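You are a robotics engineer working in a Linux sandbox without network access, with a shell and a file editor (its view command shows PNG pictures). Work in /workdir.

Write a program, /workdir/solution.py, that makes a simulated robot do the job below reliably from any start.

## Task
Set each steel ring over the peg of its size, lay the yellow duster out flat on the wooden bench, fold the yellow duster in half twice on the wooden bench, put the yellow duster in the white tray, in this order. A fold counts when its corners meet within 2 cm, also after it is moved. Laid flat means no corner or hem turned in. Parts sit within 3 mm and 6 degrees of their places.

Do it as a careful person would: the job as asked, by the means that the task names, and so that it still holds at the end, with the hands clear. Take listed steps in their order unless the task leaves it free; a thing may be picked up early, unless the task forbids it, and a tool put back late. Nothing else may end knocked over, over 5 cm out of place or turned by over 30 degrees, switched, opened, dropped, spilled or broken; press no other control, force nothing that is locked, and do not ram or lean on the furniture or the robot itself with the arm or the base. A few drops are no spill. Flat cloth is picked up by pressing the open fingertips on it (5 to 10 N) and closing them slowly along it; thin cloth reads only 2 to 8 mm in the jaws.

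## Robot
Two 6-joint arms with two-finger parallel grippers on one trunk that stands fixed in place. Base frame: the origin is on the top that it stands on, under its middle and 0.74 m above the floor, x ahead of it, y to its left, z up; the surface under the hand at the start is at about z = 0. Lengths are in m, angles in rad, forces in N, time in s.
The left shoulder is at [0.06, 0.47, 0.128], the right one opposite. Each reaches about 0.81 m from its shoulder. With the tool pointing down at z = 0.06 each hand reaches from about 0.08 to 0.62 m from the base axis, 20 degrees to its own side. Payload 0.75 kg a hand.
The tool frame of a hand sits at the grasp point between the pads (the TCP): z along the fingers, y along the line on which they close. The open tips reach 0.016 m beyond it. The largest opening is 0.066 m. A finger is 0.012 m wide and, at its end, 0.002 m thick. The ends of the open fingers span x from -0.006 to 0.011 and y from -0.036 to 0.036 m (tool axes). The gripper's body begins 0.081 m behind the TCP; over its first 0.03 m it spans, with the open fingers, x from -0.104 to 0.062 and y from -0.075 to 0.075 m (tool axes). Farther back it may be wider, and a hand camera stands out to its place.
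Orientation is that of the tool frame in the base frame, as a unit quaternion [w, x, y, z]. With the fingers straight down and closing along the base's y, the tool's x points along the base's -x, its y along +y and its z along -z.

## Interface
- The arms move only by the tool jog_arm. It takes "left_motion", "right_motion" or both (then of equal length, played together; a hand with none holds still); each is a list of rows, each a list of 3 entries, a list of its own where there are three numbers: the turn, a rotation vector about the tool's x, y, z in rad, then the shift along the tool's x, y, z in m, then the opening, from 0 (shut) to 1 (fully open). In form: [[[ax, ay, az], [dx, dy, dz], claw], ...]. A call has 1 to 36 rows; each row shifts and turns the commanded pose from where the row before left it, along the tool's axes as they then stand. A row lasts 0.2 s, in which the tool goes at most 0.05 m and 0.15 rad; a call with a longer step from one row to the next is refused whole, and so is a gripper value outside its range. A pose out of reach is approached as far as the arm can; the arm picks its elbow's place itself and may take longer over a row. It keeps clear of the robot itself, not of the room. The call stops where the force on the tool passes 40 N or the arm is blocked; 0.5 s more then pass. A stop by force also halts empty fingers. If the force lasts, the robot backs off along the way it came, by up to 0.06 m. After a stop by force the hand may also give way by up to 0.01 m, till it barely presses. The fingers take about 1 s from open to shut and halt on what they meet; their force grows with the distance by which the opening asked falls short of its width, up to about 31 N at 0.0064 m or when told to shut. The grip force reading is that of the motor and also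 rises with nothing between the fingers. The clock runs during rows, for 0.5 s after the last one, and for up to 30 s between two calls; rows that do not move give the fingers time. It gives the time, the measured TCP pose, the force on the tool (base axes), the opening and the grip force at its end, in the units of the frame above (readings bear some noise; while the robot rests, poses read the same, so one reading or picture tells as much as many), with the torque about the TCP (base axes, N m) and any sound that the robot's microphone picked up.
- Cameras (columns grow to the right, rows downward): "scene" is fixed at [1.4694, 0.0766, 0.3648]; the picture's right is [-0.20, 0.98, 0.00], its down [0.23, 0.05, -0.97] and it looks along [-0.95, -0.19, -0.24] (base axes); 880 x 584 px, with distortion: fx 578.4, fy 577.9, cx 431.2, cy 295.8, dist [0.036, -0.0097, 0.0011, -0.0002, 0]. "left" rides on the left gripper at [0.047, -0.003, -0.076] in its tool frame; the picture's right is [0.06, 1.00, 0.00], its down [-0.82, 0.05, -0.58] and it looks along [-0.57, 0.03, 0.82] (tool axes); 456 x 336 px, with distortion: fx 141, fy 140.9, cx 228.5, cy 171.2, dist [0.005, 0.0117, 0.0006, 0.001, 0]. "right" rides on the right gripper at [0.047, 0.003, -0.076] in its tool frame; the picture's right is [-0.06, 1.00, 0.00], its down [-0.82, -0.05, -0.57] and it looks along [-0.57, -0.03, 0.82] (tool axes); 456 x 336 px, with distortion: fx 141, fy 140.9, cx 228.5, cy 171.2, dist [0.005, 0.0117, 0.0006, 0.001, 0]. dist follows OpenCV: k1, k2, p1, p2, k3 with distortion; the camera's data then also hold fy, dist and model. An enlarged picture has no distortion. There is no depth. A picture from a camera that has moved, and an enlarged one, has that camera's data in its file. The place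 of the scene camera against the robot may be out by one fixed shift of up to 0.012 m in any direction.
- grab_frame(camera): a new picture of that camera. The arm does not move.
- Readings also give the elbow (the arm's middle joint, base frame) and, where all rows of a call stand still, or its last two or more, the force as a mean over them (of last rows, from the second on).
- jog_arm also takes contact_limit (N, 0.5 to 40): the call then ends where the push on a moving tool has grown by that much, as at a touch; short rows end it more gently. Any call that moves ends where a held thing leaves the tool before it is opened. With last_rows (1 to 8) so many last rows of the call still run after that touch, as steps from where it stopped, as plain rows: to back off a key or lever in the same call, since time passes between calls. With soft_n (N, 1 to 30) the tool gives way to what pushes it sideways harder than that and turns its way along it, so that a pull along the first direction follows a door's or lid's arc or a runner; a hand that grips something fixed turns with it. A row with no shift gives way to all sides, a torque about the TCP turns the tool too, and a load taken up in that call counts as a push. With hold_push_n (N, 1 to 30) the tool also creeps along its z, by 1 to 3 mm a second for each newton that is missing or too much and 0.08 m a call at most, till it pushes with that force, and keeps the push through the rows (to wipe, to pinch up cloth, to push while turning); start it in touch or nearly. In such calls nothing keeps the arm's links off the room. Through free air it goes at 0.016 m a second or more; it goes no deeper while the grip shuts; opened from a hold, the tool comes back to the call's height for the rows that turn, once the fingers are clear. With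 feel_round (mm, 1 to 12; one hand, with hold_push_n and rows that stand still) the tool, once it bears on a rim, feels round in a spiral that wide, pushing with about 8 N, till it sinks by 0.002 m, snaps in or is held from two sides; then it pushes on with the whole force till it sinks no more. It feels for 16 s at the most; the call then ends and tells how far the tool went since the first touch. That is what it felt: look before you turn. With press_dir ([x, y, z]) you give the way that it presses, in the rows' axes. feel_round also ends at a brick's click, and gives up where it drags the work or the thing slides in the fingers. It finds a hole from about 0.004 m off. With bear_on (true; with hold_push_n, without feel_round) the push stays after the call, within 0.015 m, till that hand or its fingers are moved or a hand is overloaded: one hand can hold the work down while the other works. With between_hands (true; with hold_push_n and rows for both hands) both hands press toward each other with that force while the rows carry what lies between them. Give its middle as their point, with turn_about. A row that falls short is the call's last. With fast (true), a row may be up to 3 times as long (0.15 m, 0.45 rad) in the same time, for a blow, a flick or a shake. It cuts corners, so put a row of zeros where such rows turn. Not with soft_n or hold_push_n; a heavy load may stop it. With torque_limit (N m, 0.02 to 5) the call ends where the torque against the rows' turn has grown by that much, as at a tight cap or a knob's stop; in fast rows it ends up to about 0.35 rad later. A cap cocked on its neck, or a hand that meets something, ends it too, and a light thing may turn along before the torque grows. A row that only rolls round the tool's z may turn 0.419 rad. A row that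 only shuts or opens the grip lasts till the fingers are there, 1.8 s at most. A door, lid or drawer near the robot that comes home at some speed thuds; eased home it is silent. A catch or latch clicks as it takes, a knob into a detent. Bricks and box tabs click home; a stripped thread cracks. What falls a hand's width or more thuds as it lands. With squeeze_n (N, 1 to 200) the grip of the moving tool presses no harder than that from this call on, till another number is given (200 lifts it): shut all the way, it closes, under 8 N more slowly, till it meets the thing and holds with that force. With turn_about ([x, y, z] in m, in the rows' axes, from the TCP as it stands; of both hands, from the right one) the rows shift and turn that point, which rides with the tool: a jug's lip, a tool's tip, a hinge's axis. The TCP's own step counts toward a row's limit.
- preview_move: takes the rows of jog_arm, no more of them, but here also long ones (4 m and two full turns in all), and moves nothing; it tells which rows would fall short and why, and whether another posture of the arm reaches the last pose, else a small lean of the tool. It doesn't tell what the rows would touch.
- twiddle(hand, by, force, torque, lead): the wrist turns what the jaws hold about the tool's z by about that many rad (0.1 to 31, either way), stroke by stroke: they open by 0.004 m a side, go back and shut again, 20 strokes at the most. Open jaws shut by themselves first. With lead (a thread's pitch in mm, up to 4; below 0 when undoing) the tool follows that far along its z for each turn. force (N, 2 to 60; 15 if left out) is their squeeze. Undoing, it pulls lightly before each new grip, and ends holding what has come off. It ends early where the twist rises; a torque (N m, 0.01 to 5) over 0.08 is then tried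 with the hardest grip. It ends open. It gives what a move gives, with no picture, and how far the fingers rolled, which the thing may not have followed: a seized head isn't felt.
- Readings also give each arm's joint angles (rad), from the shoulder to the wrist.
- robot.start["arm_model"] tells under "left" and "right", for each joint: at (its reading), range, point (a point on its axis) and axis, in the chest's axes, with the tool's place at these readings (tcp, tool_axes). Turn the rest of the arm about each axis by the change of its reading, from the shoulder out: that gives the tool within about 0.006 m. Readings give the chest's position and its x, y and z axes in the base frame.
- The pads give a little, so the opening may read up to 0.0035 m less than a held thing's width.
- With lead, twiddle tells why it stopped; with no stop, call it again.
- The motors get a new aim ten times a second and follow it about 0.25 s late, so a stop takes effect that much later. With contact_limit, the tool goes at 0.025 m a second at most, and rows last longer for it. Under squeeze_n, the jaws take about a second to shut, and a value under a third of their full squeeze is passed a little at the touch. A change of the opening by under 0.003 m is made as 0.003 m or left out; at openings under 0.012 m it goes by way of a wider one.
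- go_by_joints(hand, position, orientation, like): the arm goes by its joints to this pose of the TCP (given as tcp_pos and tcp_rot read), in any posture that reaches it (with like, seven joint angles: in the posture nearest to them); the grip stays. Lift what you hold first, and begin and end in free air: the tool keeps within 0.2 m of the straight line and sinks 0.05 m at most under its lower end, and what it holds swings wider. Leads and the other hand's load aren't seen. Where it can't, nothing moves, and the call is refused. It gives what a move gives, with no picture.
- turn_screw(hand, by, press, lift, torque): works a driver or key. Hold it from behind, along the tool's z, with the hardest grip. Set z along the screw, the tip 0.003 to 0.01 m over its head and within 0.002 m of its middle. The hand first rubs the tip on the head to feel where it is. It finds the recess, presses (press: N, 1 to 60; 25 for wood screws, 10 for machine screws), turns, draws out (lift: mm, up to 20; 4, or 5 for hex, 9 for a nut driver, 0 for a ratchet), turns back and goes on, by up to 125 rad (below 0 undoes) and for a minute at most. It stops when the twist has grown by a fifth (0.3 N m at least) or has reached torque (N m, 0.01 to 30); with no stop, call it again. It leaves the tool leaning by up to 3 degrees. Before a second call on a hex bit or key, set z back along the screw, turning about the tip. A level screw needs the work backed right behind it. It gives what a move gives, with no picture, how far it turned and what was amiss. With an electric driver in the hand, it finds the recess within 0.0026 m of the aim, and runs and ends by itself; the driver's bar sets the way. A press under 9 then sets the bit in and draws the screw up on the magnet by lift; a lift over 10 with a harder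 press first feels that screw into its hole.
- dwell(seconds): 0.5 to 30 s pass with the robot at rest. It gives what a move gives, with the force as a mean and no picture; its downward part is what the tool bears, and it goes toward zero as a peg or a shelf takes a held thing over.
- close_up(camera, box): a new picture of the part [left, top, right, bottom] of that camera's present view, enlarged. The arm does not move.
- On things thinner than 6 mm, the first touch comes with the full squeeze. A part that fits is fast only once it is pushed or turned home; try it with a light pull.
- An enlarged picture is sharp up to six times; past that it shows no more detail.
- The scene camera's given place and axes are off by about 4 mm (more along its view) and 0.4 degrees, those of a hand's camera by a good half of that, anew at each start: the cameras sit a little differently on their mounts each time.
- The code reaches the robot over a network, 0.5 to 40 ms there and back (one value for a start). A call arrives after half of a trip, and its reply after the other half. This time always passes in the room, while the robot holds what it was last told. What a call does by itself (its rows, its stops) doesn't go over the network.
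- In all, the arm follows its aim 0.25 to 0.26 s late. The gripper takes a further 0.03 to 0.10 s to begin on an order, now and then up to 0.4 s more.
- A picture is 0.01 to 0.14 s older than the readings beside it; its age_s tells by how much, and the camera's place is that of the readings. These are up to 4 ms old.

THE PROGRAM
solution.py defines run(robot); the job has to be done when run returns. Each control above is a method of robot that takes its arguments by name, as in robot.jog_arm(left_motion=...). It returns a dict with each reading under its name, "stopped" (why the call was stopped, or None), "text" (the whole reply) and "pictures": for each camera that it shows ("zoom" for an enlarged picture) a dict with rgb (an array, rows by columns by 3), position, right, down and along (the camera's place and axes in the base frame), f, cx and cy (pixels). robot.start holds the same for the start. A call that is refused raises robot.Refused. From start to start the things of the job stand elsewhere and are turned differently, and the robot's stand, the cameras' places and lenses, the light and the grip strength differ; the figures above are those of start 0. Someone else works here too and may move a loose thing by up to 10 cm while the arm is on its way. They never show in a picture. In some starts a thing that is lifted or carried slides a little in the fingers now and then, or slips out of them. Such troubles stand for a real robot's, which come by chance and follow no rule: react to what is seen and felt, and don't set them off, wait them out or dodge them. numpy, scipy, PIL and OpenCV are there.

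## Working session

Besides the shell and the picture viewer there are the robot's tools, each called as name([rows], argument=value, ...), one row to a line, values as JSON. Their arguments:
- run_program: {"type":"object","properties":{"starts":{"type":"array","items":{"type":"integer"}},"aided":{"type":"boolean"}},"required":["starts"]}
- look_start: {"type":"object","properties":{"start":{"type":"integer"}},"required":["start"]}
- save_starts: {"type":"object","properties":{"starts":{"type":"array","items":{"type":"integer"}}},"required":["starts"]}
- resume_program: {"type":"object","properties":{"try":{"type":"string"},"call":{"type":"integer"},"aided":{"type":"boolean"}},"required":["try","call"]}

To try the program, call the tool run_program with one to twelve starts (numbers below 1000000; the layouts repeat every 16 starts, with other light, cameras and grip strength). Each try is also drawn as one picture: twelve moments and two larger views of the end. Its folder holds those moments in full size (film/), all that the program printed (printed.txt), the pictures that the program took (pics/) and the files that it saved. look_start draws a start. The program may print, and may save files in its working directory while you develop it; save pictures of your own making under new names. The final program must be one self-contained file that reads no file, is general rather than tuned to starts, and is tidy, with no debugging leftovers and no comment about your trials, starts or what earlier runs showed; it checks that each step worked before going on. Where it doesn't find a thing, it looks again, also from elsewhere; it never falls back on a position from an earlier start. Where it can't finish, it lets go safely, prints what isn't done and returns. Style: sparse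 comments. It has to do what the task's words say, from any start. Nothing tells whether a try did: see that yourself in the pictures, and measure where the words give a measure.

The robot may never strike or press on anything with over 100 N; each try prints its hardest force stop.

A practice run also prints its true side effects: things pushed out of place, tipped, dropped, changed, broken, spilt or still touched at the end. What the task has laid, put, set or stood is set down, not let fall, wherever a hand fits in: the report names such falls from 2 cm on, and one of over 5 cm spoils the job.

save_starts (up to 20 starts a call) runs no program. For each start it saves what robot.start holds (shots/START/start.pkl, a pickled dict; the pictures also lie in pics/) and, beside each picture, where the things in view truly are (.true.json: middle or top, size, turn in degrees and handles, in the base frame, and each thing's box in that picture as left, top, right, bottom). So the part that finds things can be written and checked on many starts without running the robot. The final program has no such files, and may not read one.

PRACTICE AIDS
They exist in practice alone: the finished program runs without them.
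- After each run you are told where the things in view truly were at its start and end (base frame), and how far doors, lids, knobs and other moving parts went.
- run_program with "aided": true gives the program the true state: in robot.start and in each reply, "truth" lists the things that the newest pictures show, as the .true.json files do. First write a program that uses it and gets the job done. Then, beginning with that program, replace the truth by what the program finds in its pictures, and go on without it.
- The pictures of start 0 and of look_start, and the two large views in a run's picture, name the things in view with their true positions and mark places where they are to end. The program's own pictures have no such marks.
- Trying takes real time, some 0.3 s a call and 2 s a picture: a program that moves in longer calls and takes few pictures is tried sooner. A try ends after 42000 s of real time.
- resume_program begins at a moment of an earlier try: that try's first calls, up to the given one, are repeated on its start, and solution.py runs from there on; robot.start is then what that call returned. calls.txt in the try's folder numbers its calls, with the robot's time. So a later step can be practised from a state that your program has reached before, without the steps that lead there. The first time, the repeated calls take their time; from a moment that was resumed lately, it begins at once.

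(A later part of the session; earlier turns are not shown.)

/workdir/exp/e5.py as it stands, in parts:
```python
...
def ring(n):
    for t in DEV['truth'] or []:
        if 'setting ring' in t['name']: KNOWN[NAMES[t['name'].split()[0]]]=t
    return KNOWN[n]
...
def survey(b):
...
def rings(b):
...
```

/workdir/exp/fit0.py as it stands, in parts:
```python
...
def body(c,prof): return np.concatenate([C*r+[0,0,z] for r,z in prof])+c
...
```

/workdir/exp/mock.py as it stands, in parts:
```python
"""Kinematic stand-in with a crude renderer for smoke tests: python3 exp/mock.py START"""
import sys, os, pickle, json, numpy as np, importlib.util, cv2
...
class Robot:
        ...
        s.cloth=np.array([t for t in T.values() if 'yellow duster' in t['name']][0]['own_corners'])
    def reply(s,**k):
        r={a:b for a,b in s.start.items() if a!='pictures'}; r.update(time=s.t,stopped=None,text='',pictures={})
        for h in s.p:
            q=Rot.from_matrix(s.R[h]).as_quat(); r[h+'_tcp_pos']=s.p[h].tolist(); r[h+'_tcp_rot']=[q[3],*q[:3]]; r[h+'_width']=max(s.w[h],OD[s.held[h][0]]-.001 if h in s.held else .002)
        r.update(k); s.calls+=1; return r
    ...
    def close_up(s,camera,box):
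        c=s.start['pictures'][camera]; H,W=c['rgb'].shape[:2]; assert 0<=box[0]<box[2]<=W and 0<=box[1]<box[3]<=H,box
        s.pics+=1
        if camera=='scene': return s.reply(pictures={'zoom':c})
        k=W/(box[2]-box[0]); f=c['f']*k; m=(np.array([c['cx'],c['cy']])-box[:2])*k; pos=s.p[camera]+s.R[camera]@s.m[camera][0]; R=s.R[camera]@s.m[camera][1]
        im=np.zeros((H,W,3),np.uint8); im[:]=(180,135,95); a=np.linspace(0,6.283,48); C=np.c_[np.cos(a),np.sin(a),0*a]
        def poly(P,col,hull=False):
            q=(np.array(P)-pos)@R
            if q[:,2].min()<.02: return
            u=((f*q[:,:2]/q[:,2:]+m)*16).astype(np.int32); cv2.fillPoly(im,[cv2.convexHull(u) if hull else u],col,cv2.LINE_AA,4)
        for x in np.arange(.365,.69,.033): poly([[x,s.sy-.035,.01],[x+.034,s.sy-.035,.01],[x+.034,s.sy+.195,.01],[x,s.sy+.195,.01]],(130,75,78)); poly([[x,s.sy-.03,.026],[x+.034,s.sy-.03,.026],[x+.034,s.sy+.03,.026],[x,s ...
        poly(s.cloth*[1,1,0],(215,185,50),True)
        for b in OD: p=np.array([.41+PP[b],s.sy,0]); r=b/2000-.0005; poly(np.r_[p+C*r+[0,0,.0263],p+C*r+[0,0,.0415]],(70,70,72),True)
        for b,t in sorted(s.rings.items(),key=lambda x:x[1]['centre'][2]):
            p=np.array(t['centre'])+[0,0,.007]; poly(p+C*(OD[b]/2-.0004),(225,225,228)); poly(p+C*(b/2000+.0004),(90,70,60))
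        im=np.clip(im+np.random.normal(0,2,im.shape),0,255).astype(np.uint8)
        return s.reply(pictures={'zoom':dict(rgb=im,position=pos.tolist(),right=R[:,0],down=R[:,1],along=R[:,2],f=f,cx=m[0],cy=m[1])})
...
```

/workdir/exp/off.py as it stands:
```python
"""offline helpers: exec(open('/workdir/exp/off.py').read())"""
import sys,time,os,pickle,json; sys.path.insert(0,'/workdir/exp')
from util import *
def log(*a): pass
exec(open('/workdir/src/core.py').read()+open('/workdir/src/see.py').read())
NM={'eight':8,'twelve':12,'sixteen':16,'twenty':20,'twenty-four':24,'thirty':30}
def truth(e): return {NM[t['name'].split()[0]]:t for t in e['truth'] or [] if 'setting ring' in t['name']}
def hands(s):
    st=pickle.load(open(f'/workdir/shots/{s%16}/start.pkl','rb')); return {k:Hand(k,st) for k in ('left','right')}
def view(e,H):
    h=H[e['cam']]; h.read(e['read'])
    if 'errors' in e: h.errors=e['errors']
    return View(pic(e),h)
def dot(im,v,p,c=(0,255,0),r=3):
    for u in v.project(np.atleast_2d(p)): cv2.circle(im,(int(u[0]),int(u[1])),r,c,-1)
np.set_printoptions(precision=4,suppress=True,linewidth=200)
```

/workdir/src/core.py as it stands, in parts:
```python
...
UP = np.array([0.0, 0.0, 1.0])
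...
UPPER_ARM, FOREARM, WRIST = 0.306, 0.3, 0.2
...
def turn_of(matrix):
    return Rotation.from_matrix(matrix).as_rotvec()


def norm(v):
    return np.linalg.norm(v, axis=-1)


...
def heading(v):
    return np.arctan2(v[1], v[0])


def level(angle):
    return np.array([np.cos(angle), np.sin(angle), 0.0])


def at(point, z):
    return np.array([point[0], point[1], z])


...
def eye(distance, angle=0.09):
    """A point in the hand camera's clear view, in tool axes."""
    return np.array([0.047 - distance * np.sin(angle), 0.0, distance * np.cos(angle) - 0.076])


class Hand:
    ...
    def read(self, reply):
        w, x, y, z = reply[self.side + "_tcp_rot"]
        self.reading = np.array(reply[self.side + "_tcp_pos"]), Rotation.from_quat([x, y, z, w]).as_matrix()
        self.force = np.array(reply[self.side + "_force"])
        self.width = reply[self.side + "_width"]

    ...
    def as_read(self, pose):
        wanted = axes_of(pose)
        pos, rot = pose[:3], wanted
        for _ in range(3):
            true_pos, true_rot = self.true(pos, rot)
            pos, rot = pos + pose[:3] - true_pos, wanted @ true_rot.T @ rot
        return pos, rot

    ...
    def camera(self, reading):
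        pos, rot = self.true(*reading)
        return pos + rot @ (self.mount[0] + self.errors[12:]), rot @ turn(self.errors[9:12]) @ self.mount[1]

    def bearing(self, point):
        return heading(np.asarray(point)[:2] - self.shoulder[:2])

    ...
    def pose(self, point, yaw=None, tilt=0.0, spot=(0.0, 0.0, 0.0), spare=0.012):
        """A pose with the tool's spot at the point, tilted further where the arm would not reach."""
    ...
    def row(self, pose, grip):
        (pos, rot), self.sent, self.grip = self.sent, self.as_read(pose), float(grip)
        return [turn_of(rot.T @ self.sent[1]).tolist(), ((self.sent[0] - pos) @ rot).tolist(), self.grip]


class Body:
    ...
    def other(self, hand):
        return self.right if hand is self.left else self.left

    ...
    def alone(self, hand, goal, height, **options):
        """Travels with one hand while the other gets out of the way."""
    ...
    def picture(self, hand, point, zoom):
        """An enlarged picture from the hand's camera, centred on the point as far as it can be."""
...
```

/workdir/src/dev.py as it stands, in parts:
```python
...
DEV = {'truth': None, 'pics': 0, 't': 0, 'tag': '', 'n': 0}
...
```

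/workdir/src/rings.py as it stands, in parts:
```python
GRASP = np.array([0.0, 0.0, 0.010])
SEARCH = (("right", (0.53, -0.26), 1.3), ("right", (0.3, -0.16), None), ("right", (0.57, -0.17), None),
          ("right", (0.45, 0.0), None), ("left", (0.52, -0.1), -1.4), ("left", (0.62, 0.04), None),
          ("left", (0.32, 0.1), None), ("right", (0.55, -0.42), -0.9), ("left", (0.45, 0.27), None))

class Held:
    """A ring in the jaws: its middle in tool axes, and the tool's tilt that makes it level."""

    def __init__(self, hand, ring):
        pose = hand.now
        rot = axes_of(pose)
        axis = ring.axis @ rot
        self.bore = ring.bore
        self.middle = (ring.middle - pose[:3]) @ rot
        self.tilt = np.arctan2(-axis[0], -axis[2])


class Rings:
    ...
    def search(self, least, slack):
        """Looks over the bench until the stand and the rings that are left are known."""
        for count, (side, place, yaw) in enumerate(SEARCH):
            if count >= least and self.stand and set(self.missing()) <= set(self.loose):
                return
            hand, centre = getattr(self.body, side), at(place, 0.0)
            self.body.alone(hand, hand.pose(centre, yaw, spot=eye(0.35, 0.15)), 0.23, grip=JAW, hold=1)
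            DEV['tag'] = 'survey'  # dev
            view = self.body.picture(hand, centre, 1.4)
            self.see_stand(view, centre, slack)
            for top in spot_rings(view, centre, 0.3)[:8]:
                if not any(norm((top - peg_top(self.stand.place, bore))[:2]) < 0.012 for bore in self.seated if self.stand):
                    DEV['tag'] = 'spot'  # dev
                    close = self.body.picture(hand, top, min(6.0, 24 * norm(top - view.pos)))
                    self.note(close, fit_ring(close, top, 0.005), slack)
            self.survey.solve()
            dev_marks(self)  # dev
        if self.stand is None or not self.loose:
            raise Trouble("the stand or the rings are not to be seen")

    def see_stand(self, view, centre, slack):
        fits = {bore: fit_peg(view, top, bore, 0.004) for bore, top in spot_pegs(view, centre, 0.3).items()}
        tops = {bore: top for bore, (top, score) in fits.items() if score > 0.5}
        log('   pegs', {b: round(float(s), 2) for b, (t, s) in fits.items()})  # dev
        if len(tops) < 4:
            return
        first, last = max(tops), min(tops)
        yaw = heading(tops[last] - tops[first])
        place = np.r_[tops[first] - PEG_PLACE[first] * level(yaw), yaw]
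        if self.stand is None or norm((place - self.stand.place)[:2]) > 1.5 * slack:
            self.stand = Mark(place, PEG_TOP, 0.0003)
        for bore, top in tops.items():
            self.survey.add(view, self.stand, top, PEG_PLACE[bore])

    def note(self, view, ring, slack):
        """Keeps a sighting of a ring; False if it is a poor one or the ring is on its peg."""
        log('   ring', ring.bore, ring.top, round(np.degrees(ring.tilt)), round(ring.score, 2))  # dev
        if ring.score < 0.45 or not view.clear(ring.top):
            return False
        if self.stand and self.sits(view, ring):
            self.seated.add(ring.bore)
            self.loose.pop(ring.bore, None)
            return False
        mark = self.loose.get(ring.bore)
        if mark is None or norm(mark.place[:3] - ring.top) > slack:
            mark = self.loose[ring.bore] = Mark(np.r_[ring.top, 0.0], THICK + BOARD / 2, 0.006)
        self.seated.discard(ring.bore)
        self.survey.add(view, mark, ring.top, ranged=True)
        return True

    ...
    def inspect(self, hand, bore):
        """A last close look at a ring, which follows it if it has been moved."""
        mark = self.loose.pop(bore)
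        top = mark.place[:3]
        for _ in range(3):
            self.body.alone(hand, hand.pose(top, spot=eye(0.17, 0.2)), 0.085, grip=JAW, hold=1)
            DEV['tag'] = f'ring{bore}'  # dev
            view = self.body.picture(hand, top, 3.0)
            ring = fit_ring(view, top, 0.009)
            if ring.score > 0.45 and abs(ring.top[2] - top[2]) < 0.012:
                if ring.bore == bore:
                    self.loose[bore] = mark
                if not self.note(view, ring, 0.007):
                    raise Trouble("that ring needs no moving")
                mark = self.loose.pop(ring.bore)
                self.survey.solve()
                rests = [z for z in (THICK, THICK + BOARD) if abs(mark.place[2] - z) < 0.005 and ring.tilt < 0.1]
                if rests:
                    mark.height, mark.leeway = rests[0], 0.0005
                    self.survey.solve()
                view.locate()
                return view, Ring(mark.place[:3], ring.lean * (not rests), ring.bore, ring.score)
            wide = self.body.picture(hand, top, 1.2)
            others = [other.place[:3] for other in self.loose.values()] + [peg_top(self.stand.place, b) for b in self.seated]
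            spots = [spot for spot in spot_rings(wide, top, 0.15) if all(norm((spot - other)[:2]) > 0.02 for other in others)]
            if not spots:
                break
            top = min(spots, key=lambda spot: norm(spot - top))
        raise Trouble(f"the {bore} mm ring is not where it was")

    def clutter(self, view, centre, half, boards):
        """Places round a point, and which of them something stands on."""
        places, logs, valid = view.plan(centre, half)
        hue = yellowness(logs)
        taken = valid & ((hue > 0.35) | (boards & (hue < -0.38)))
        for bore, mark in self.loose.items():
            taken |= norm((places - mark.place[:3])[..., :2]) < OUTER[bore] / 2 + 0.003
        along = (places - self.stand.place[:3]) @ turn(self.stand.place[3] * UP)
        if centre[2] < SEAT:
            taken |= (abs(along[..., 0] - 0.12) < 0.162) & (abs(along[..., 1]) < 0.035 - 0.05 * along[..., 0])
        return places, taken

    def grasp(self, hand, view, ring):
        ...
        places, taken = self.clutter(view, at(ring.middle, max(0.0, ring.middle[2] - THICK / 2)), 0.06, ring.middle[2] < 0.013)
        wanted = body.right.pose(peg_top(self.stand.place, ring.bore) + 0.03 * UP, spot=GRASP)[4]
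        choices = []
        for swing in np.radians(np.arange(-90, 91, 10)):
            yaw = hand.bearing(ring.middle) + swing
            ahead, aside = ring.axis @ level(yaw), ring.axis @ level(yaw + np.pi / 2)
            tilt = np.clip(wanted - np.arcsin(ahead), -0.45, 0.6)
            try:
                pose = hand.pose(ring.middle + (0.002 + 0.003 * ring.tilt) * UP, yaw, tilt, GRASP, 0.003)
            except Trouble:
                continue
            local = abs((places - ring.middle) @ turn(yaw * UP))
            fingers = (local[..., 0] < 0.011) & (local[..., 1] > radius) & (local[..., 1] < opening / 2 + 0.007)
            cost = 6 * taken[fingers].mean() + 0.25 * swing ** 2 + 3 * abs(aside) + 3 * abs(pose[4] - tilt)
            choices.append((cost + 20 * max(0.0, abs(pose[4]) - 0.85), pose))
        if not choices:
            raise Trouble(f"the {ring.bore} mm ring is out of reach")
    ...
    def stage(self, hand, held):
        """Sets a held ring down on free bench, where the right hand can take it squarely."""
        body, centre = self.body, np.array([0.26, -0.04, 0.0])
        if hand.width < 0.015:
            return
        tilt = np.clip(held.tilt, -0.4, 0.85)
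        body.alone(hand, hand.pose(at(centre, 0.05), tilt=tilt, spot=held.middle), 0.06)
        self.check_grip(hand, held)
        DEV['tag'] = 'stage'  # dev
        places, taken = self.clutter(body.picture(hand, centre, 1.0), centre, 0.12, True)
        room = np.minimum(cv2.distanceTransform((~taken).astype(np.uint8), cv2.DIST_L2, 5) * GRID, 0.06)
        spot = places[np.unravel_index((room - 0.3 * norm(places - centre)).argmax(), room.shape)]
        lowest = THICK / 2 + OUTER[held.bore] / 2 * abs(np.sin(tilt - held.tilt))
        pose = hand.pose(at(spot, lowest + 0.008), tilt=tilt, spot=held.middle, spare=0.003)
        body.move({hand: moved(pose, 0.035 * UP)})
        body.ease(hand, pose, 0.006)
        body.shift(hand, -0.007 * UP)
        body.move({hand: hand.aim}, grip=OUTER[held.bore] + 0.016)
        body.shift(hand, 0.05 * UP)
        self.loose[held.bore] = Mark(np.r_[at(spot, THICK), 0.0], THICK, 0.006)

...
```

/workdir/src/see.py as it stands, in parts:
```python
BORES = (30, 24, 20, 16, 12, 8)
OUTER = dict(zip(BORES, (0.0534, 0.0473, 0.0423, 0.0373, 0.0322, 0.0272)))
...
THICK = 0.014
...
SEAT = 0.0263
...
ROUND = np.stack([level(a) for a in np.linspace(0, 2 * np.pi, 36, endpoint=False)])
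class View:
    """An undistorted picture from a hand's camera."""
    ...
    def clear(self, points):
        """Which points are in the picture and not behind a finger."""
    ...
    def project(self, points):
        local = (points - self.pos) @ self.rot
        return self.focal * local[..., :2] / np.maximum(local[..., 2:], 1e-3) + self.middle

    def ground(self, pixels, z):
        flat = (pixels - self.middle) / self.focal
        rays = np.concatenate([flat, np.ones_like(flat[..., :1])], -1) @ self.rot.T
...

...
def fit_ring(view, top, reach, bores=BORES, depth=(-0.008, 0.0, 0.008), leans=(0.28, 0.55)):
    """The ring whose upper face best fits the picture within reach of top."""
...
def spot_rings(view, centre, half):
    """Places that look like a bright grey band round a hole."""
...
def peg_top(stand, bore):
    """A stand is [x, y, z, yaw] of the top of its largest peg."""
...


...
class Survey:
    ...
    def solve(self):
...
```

```bash
cd /workdir; grep -E "GRASP|PLACED|TROUBLE|ring (20|30)" /tmp/mock/000_start25/log.txt | cut -c1-200 | head -30
```

```text
   ring 30 [0.6455 0.0312 0.0206] 0 0.94
   ring 30 [0.6472 0.0384 0.0161] 0 0.97
   ring 30 [0.6456 0.0354 0.0175] 0 0.96
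   ring 30 [0.6444 0.0402 0.0183] 0 0.95
GRASP right 24 [ 0.3452 -0.0279  0.0168] tilt 0 swing 0 tool 0 err [-0.8  1.1  3.8] 14
PLACED 24 score 0.96 off [0.7 0.5] z 42.7 tilt 0.3 true [ 0.4  0.8 -9.7] 14
GRASP right 16 [ 0.4957 -0.1166  0.0173] tilt 0 swing 0 tool 5 err [-0.3  1.4  0.3] 0
PLACED 16 score 0.97 off [0.8 0.5] z 42.5 tilt 0.4 true [ 0.5  0.4 -9.7] 0
GRASP right 12 [0.3896 0.0888 0.0074] tilt 0 swing 0 tool 14 err [-0.4 -0.2  0.4] 0
PLACED 12 score 0.97 off [0.7 0.3] z 41.7 tilt 0.2 true [ 0.6  0.2 -9.7] 0
GRASP right 8 [0.4922 0.0384 0.0074] tilt 0 swing 0 tool 23 err [-0.8 -0.6  0.4] 0
PLACED 8 score 0.96 off [0.5 0.2] z 41.3 tilt 0.3 true [ 0.3  0.2 -9.7] 0
   ring 30 [0.6467 0.0378 0.0146] 0 0.96
GRASP left 30 [0.6468 0.0375 0.0071] tilt 0 swing 0 tool 39 err [-1.2 -0.5  0.1] 0
   ring 30 [ 0.2607 -0.0394  0.0152] 1 0.96
GRASP right 30 [ 0.2608 -0.0393  0.007 ] tilt 0 swing 0 tool 0 err [0.4 0.9 0. ] 0
PLACED 30 score 0.97 off [0.3 0.2] z 41.4 tilt 0.5 true [ 0.2  0.9 -9.7] 0
   ring 30 [ 0.4104 -0.1985  0.0424] 1 0.97
   ring 30 [ 0.4704 -0.247   0.007 ] 0 0.95
   ring 20 [ 0.5911 -0.2438  0.0092] 0 0.94
TROUBLE the 30 mm ring is not where it was
   ring 20 [ 0.2611 -0.0331  0.0161] 2 0.96
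GRASP right 20 [ 0.2612 -0.0328  0.0071] tilt 0 swing 0 tool 0 err [0.2 1.2 0.1] 0
PLACED 20 score 0.96 off [-0.1  0. ] z 40.7 tilt 1.0 true [-0.   0.2 -9.7] 0
   ring 20 [ 0.5885 -0.1768 -0.0038] 0 0.96
   ring 30 [ 0.4105 -0.1988  0.0419] 1 0.96
   ring 30 [ 0.5835 -0.192   0.0199] 21 0.46
GRASP right 30 [ 0.5812 -0.1931  0.0132] tilt 21 swing -20 tool 0 err [171.    6.1 -20.1] 0
TROUBLE the 30 mm ring was not gripped well
   ring 20 [ 0.5851 -0.196   0.0181] 0 0.96
```

```bash
cd /workdir; cat > /tmp/cov.py <<'E'
exec(open('/workdir/exp/off.py').read())
exec(open('/workdir/src/rings.py').read())
H=hands(0); xs=np.arange(.1,.76,.02); ys=np.arange(.36,-.46,-.04)
P=np.stack(np.meshgrid(xs,ys,[.02]),-1)[:,:,0]; tot=np.zeros(P.shape[:2],int); first=tot.copy()
for k,(side,place,yaw) in enumerate(SEARCH):
    h=H[side]; c=at(place,0); pose=h.pose(c,yaw,spot=eye(.35,.15)); h.reading=h.as_read(pose); h.width=.066; print(side,pose)
    pos,rot=h.camera(h.reading); z=1.4; size=np.array([456,336.]); l=(c-pos)@rot; m=h.lens['f']*l[:2]/l[2]+[h.lens['cx'],h.lens['cy']]; co=np.clip(m-size/z/2,0,size-size/z)
    pic_=dict(rgb=np.zeros((336,456,3),np.uint8)+9,f=h.lens['f']*z,cx=(h.lens['cx']-co[0])*z,cy=(h.lens['cy']-co[1])*z,right=rot[:,0],down=rot[:,1],along=rot[:,2])
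    v=View(pic_,h); ok=np.all([v.clear(P+d*.02) for d in ROUND[::9]],0)&(abs(P-c)[...,:2].max(-1)<.3)
    if k<6: tot+=ok
    else: first+=ok
for y,r,f in zip(ys,tot,first): print('%5.2f'%y,''.join(str(a) if a else '+' if b else '.' for a,b in zip(r,f)))
E
python3 /tmp/cov.py; grep -E "ring 20|MARKS" /tmp/mock/000_start25/log.txt | head -12 | cut -c1-220
```

```text
right [ 0.5199 -0.2962  0.2675  1.3     0.12    0.    ]
right [ 0.2968 -0.1642  0.2701  0.9116  0.      0.    ]
right [ 0.5102 -0.2051  0.2611  0.5315  0.24    0.    ]
right [ 0.4057 -0.0534  0.2611  0.8779  0.24    0.    ]
left [ 0.4949  0.0458  0.226  -1.4     0.56    0.    ]
left [ 0.525   0.113   0.2421 -0.6549  0.44    0.    ]
left [ 0.317   0.1043  0.2701 -0.9582  0.      0.    ]
right [ 0.54   -0.4074  0.2696 -0.9     0.04    0.    ]
left [ 0.4453  0.2724  0.2701 -0.474   0.      0.    ]
 0.36 .............++++++++++..........
 0.32 ............+++++++++++..........
 0.28 ......11....++++++++++11111111222
 0.24 ......1111+++++++++++111122222222
 0.20 ......11111++++++++++111222222222
 0.16 .....+1111111++++++11112222222222
 0.12 ...+++111111112112332333322222222
 0.08 1+++++111111122233334333322222112
 0.04 111++++11111122333344344433222222
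 0.00 11111++++111224445556655533333444
-0.04 1111111...23334455556665533444444
-0.08 111111111222233455556555554544443
-0.12 111111133322222355445555444445433
-0.16 .11111133333332214445554444322233
-0.20 ...111123333322223455544444422211
-0.24 ......12222222222345433333332++++
-0.28 ........1222222222334444333332111
-0.32 ..........11222222333444433333221
-0.36 ............111111333344333333332
-0.40 ..............+11+111112333333333
-0.44 ...........++++++++++++++++++1211
MARKS stand [ 0.4123 -0.2049  0.043  -0.0008] {16: [3.0, -6.0, 0.0], 8: [3.0, -14.0, 5.0], 30: [0.0, -12.0, 4.0]}
MARKS stand [ 0.4043 -0.205   0.043  -0.0076] {16: [-5.0, -6.0, 0.0], 8: [-5.0, -14.0, 5.0], 30: [-8.0, -14.0, 3.0], 12: [-4.0, -15.0, 4.0], 24: [-2.0, -10.0, 2.0]}
MARKS stand [ 0.4071 -0.2054  0.043  -0.0071] {16: [-148.0, 85.0, -5.0], 8: [-2.0, -12.0, 4.0], 30: [-5.0, -14.0, 4.0], 12: [-0.0, -12.0, 3.0], 24: [-0.0, -9.0, 2.0]}
MARKS stand [ 0.406  -0.2031  0.043  -0.0026] {16: [-2.0, -5.0, -0.0], 8: [-5.0, -8.0, 4.0], 30: [-7.0, -10.0, 5.0], 12: [-3.0, -8.0, 4.0], 24: [-2.0, -5.0, 2.0]}
MARKS stand [ 0.4085 -0.2006  0.043  -0.0027] {16: [-227.0, 84.0, -2.0], 8: [-2.0, -3.0, 3.0], 30: [-2.0, -3.0, 2.0], 12: [-1.0, -4.0, 3.0], 24: [-0.0, -2.0, 2.0]}
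MARKS stand [ 0.4085 -0.2005  0.043  -0.0035] {16: [-1.0, -4.0, -1.0], 8: [-1.0, -3.0, 2.0], 30: [-2.0, -3.0, 2.0], 12: [-0.0, -4.0, 3.0], 24: [0.0, -2.0, 1.0]}
MARKS stand [ 0.4085 -0.1996  0.043  -0.0019] {16: [-1.0, -1.0, 1.0], 8: [-2.0, -2.0, 3.0], 30: [-3.0, -2.0, 2.0], 12: [-1.0, -2.0, 3.0], 24: [-0.0, -1.0, 2.0]}
MARKS stand [ 0.4085 -0.1996  0.043  -0.0019] {16: [-1.0, -1.0, 1.0], 8: [-2.0, -2.0, 3.0], 30: [-3.0, -2.0, 2.0], 12: [-1.0, -2.0, 3.0], 24: [-0.0, -1.0, 2.0]}
MARKS stand [ 0.408  -0.1984  0.043  -0.0012] {16: [-2.0, 0.0, 1.0], 8: [-2.0, -1.0, 3.0], 30: [-3.0, -0.0, 2.0], 12: [-1.0, -1.0, 3.0], 24: [-1.0, 0.0, 2.0]}
MARKS stand [ 0.4093 -0.1983  0.0428 -0.0047] {}
MARKS stand [ 0.4093 -0.1983  0.0428 -0.0047] {}
MARKS stand [ 0.4095 -0.1983  0.0428 -0.0046] {}
```

```bash
cd /workdir; python3 - <<'E'
s=open('src/rings.py').read()
a=s.index('SEARCH = '); b=s.index('class Held')
s=s[:a]+'''SEARCH = (("right", (0.53, -0.26), 1.3), ("right", (0.3, -0.15), 0.3), ("right", (0.57, -0.17), None),
          ("right", (0.4, -0.03), None), ("left", (0.52, -0.1), -1.4), ("left", (0.3, 0.0), -0.6),
          ("left", (0.62, 0.04), None), ("right", (0.2, -0.1), None), ("right", (0.55, -0.42), -0.9),
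          ("left", (0.4, 0.22), None))


'''+s[b:]
a=s.index('            for top in spot_rings(view, centre, 0.3)'); b=s.index('            self.survey.solve()\n            dev_marks')
s=s[:a]+'''            for top in self.spots(view, centre, 0.3)[:8]:
                DEV['tag'] = 'spot'  # dev
                close = self.body.picture(hand, top, min(6.0, 24 * norm(top - view.pos)))
                self.note(close, fit_ring(close, top, 0.005), slack)
'''+s[b:]
s=s.replace('''    def see_stand(self''','''    def spots(self, view, centre, half):
        """Tops of what may be rings, apart from those that are done."""
        tops = []
        for top in spot_rings(view, centre, half):
            raised = view.ground(view.project(top), SEAT + THICK)
            pegs = [bore for bore in BORES if self.stand and norm(raised - peg_top(self.stand.place, bore)) < 0.016]
            if not self.seated.intersection(pegs) and view.clear(top + 0.014 * ROUND).all():
                tops.append(raised if pegs else top)
        return tops

    def see_stand(self''')
s=s.replace("if ring.score < 0.45 or not view.clear(ring.top):","if ring.score < 0.45 or view.clear(ring.top + ROUND * OUTER[ring.bore] / 2).mean() < 0.9:")
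s=s.replace('''            others = [other.place[:3] for other in self.loose.values()] + [peg_top(self.stand.place, b) for b in self.seated]
            spots = [spot for spot in spot_rings(wide, top, 0.15) if all(norm((spot - other)[:2]) > 0.02 for other in others)]''','''            spots = [spot for spot in self.spots(wide, top, 0.15)
                     if all(norm(spot - other.place[:3]) > 0.025 for other in self.loose.values())]''')
s=s.replace('''pose = hand.pose(ring.middle + (0.002 + 0.003 * ring.tilt) * UP, yaw, tilt, GRASP, 0.003)''','''pose = hand.pose(ring.middle + (0.002 + 0.003 * ring.tilt) * UP, yaw, tilt, GRASP, 0.006)''')
s=s.replace("taken = valid & ((hue > 0.35) | (boards & (hue < -0.38)))","taken = valid & ((hue > 0.35) | (boards & (hue < -0.38)))")
s=s.replace('''        places, taken = self.clutter(body.picture(hand, centre, 1.0), centre, 0.12, True)
''','''        view = body.picture(hand, centre, 1.0)
        places, taken = self.clutter(view, centre, 0.12, True)
        for top in spot_rings(view, centre, 0.14):
            taken |= norm(places - top) < 0.03
''')
s=s.replace('''        body.alone(hand, hand.pose(at(centre, 0.05), tilt=tilt, spot=held.middle), 0.06)''','''        body.alone(hand, hand.pose(at(centre, 0.05) + 0.07 * level(hand.bearing(centre)), tilt=tilt, spot=held.middle), 0.06)''')
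open('src/rings.py','w').write(s)
s=open('src/core.py').read()
s=s.replace('''        (pos, rot), self.sent, self.grip = self.sent, self.as_read(pose), float(grip)
        return [turn_of(rot.T @ self.sent[1]).tolist(), ((self.sent[0] - pos) @ rot).tolist(), self.grip]''','''        """The row from the commanded pose to this one, drawn in where it lies beyond the arm's length."""
        last_pos, last_rot = self.sent
        pos, rot = self.as_read(pose)
        span = pos - WRIST * rot[:, 2] - self.shoulder
        furthest = np.sqrt(max(0.01, (UPPER_ARM + FOREARM - 0.0015) ** 2 - span[2] ** 2))
        pos = pos - max(0.0, norm(span[:2]) - furthest) * level(heading(span))
        self.sent, self.grip = (pos, rot), float(grip)
        return [turn_of(last_rot.T @ rot).tolist(), ((pos - last_pos) @ last_rot).tolist(), self.grip]''')
open('src/core.py','w').write(s)
s=open('exp/mock.py').read()
s=s.replace("        poly(s.cloth*","        if s.t<float(os.environ.get('TC',1e9)): poly(s.cloth*")
s=s.replace("    def reply(s,**k):\n","""    def reply(s,**k):
        if all(t['centre'][2]>.03 for t in s.rings.values()) and not s.held:
            T=[t for t in s.T.values() if 'yellow duster' in t['name']][0]; y=s.sy+.37; T['own_corners']=[[.16,y-.14,0],[.445,y-.14,0],[.445,y+.14,0],[.16,y+.14,0]]; T['lies_open']=.9; T['centre']=[.3,y,0]; s.cloth=np.array(T['own_corners'])
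""")
open('exp/mock.py','w').write(s)
E
python3 /tmp/cov.py | tail -21; cat src/core.py src/dev.py src/see.py src/rings.py exp/e6.py > solution.py; python3 exp/mock.py 16 17 18 19 20 21 22 23 24 25 27 28 2>&1 | cut -c1-150
```

```text
 0.36 .............+++++++++++.........
 0.32 ...........+++++++++++...........
 0.28 ..........+++++++++++...1.....+++
 0.24 ....1....++1111111122221111111+++
 0.20 ....111.+111111111222111111111+++
 0.16 ...111112111111111221111111111+++
 0.12 ...112233321111123221111111111+++
 0.08 ...222333322211222222112211111++1
 0.04 ..1223333322222322222233311111111
 0.00 ..1233333332224444545543322222333
-0.04 ++1222233343334455556554422333333
-0.08 +11222222444444555556665533333332
-0.12 111122244323444455556666643333222
-0.16 111122243333343445556666644322111
-0.20 .111122233333222455566666444221..
-0.24 ..111212222222111245555554332++++
-0.28 ..111.111222222111334444433332111
-0.32 ......111111222211222333333333221
-0.36 .......1111111111+222233333333332
-0.40 .......11111111111111112333333333
-0.44 ...........+1111111++++++++++1211
16 time 263 calls 250 pics 74 cpu 16 rings 6
17 time 287 calls 260 pics 71 cpu 17 rings 6
18 time 261 calls 246 pics 70 cpu 16 rings 6
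19 time 254 calls 231 pics 68 cpu 15 rings 6
20 time 269 calls 248 pics 72 cpu 17 rings 6
21 time 266 calls 248 pics 72 cpu 16 rings 6
22 time 267 calls 245 pics 69 cpu 16 rings 6
23 time 263 calls 243 pics 77 cpu 19 rings 6
24 time 260 calls 246 pics 70 cpu 17 rings 6
^^^^^^^^^^^
  File "/workdir/solution.py", line 151, in pose
    raise Trouble(f"the {self.side} hand does not reach {np.round(point, 2)}")
sol.Trouble: the right hand does not reach [0.43 0.05 0.  ]

25 time 159 calls 172 pics 50 cpu 15 rings 6
27 time 272 calls 257 pics 78 cpu 18 rings 6
FAR left [0.43  0.17  0.303] 0.607 199.2
28 time 273 calls 248 pics 72 cpu 16 rings 6
```

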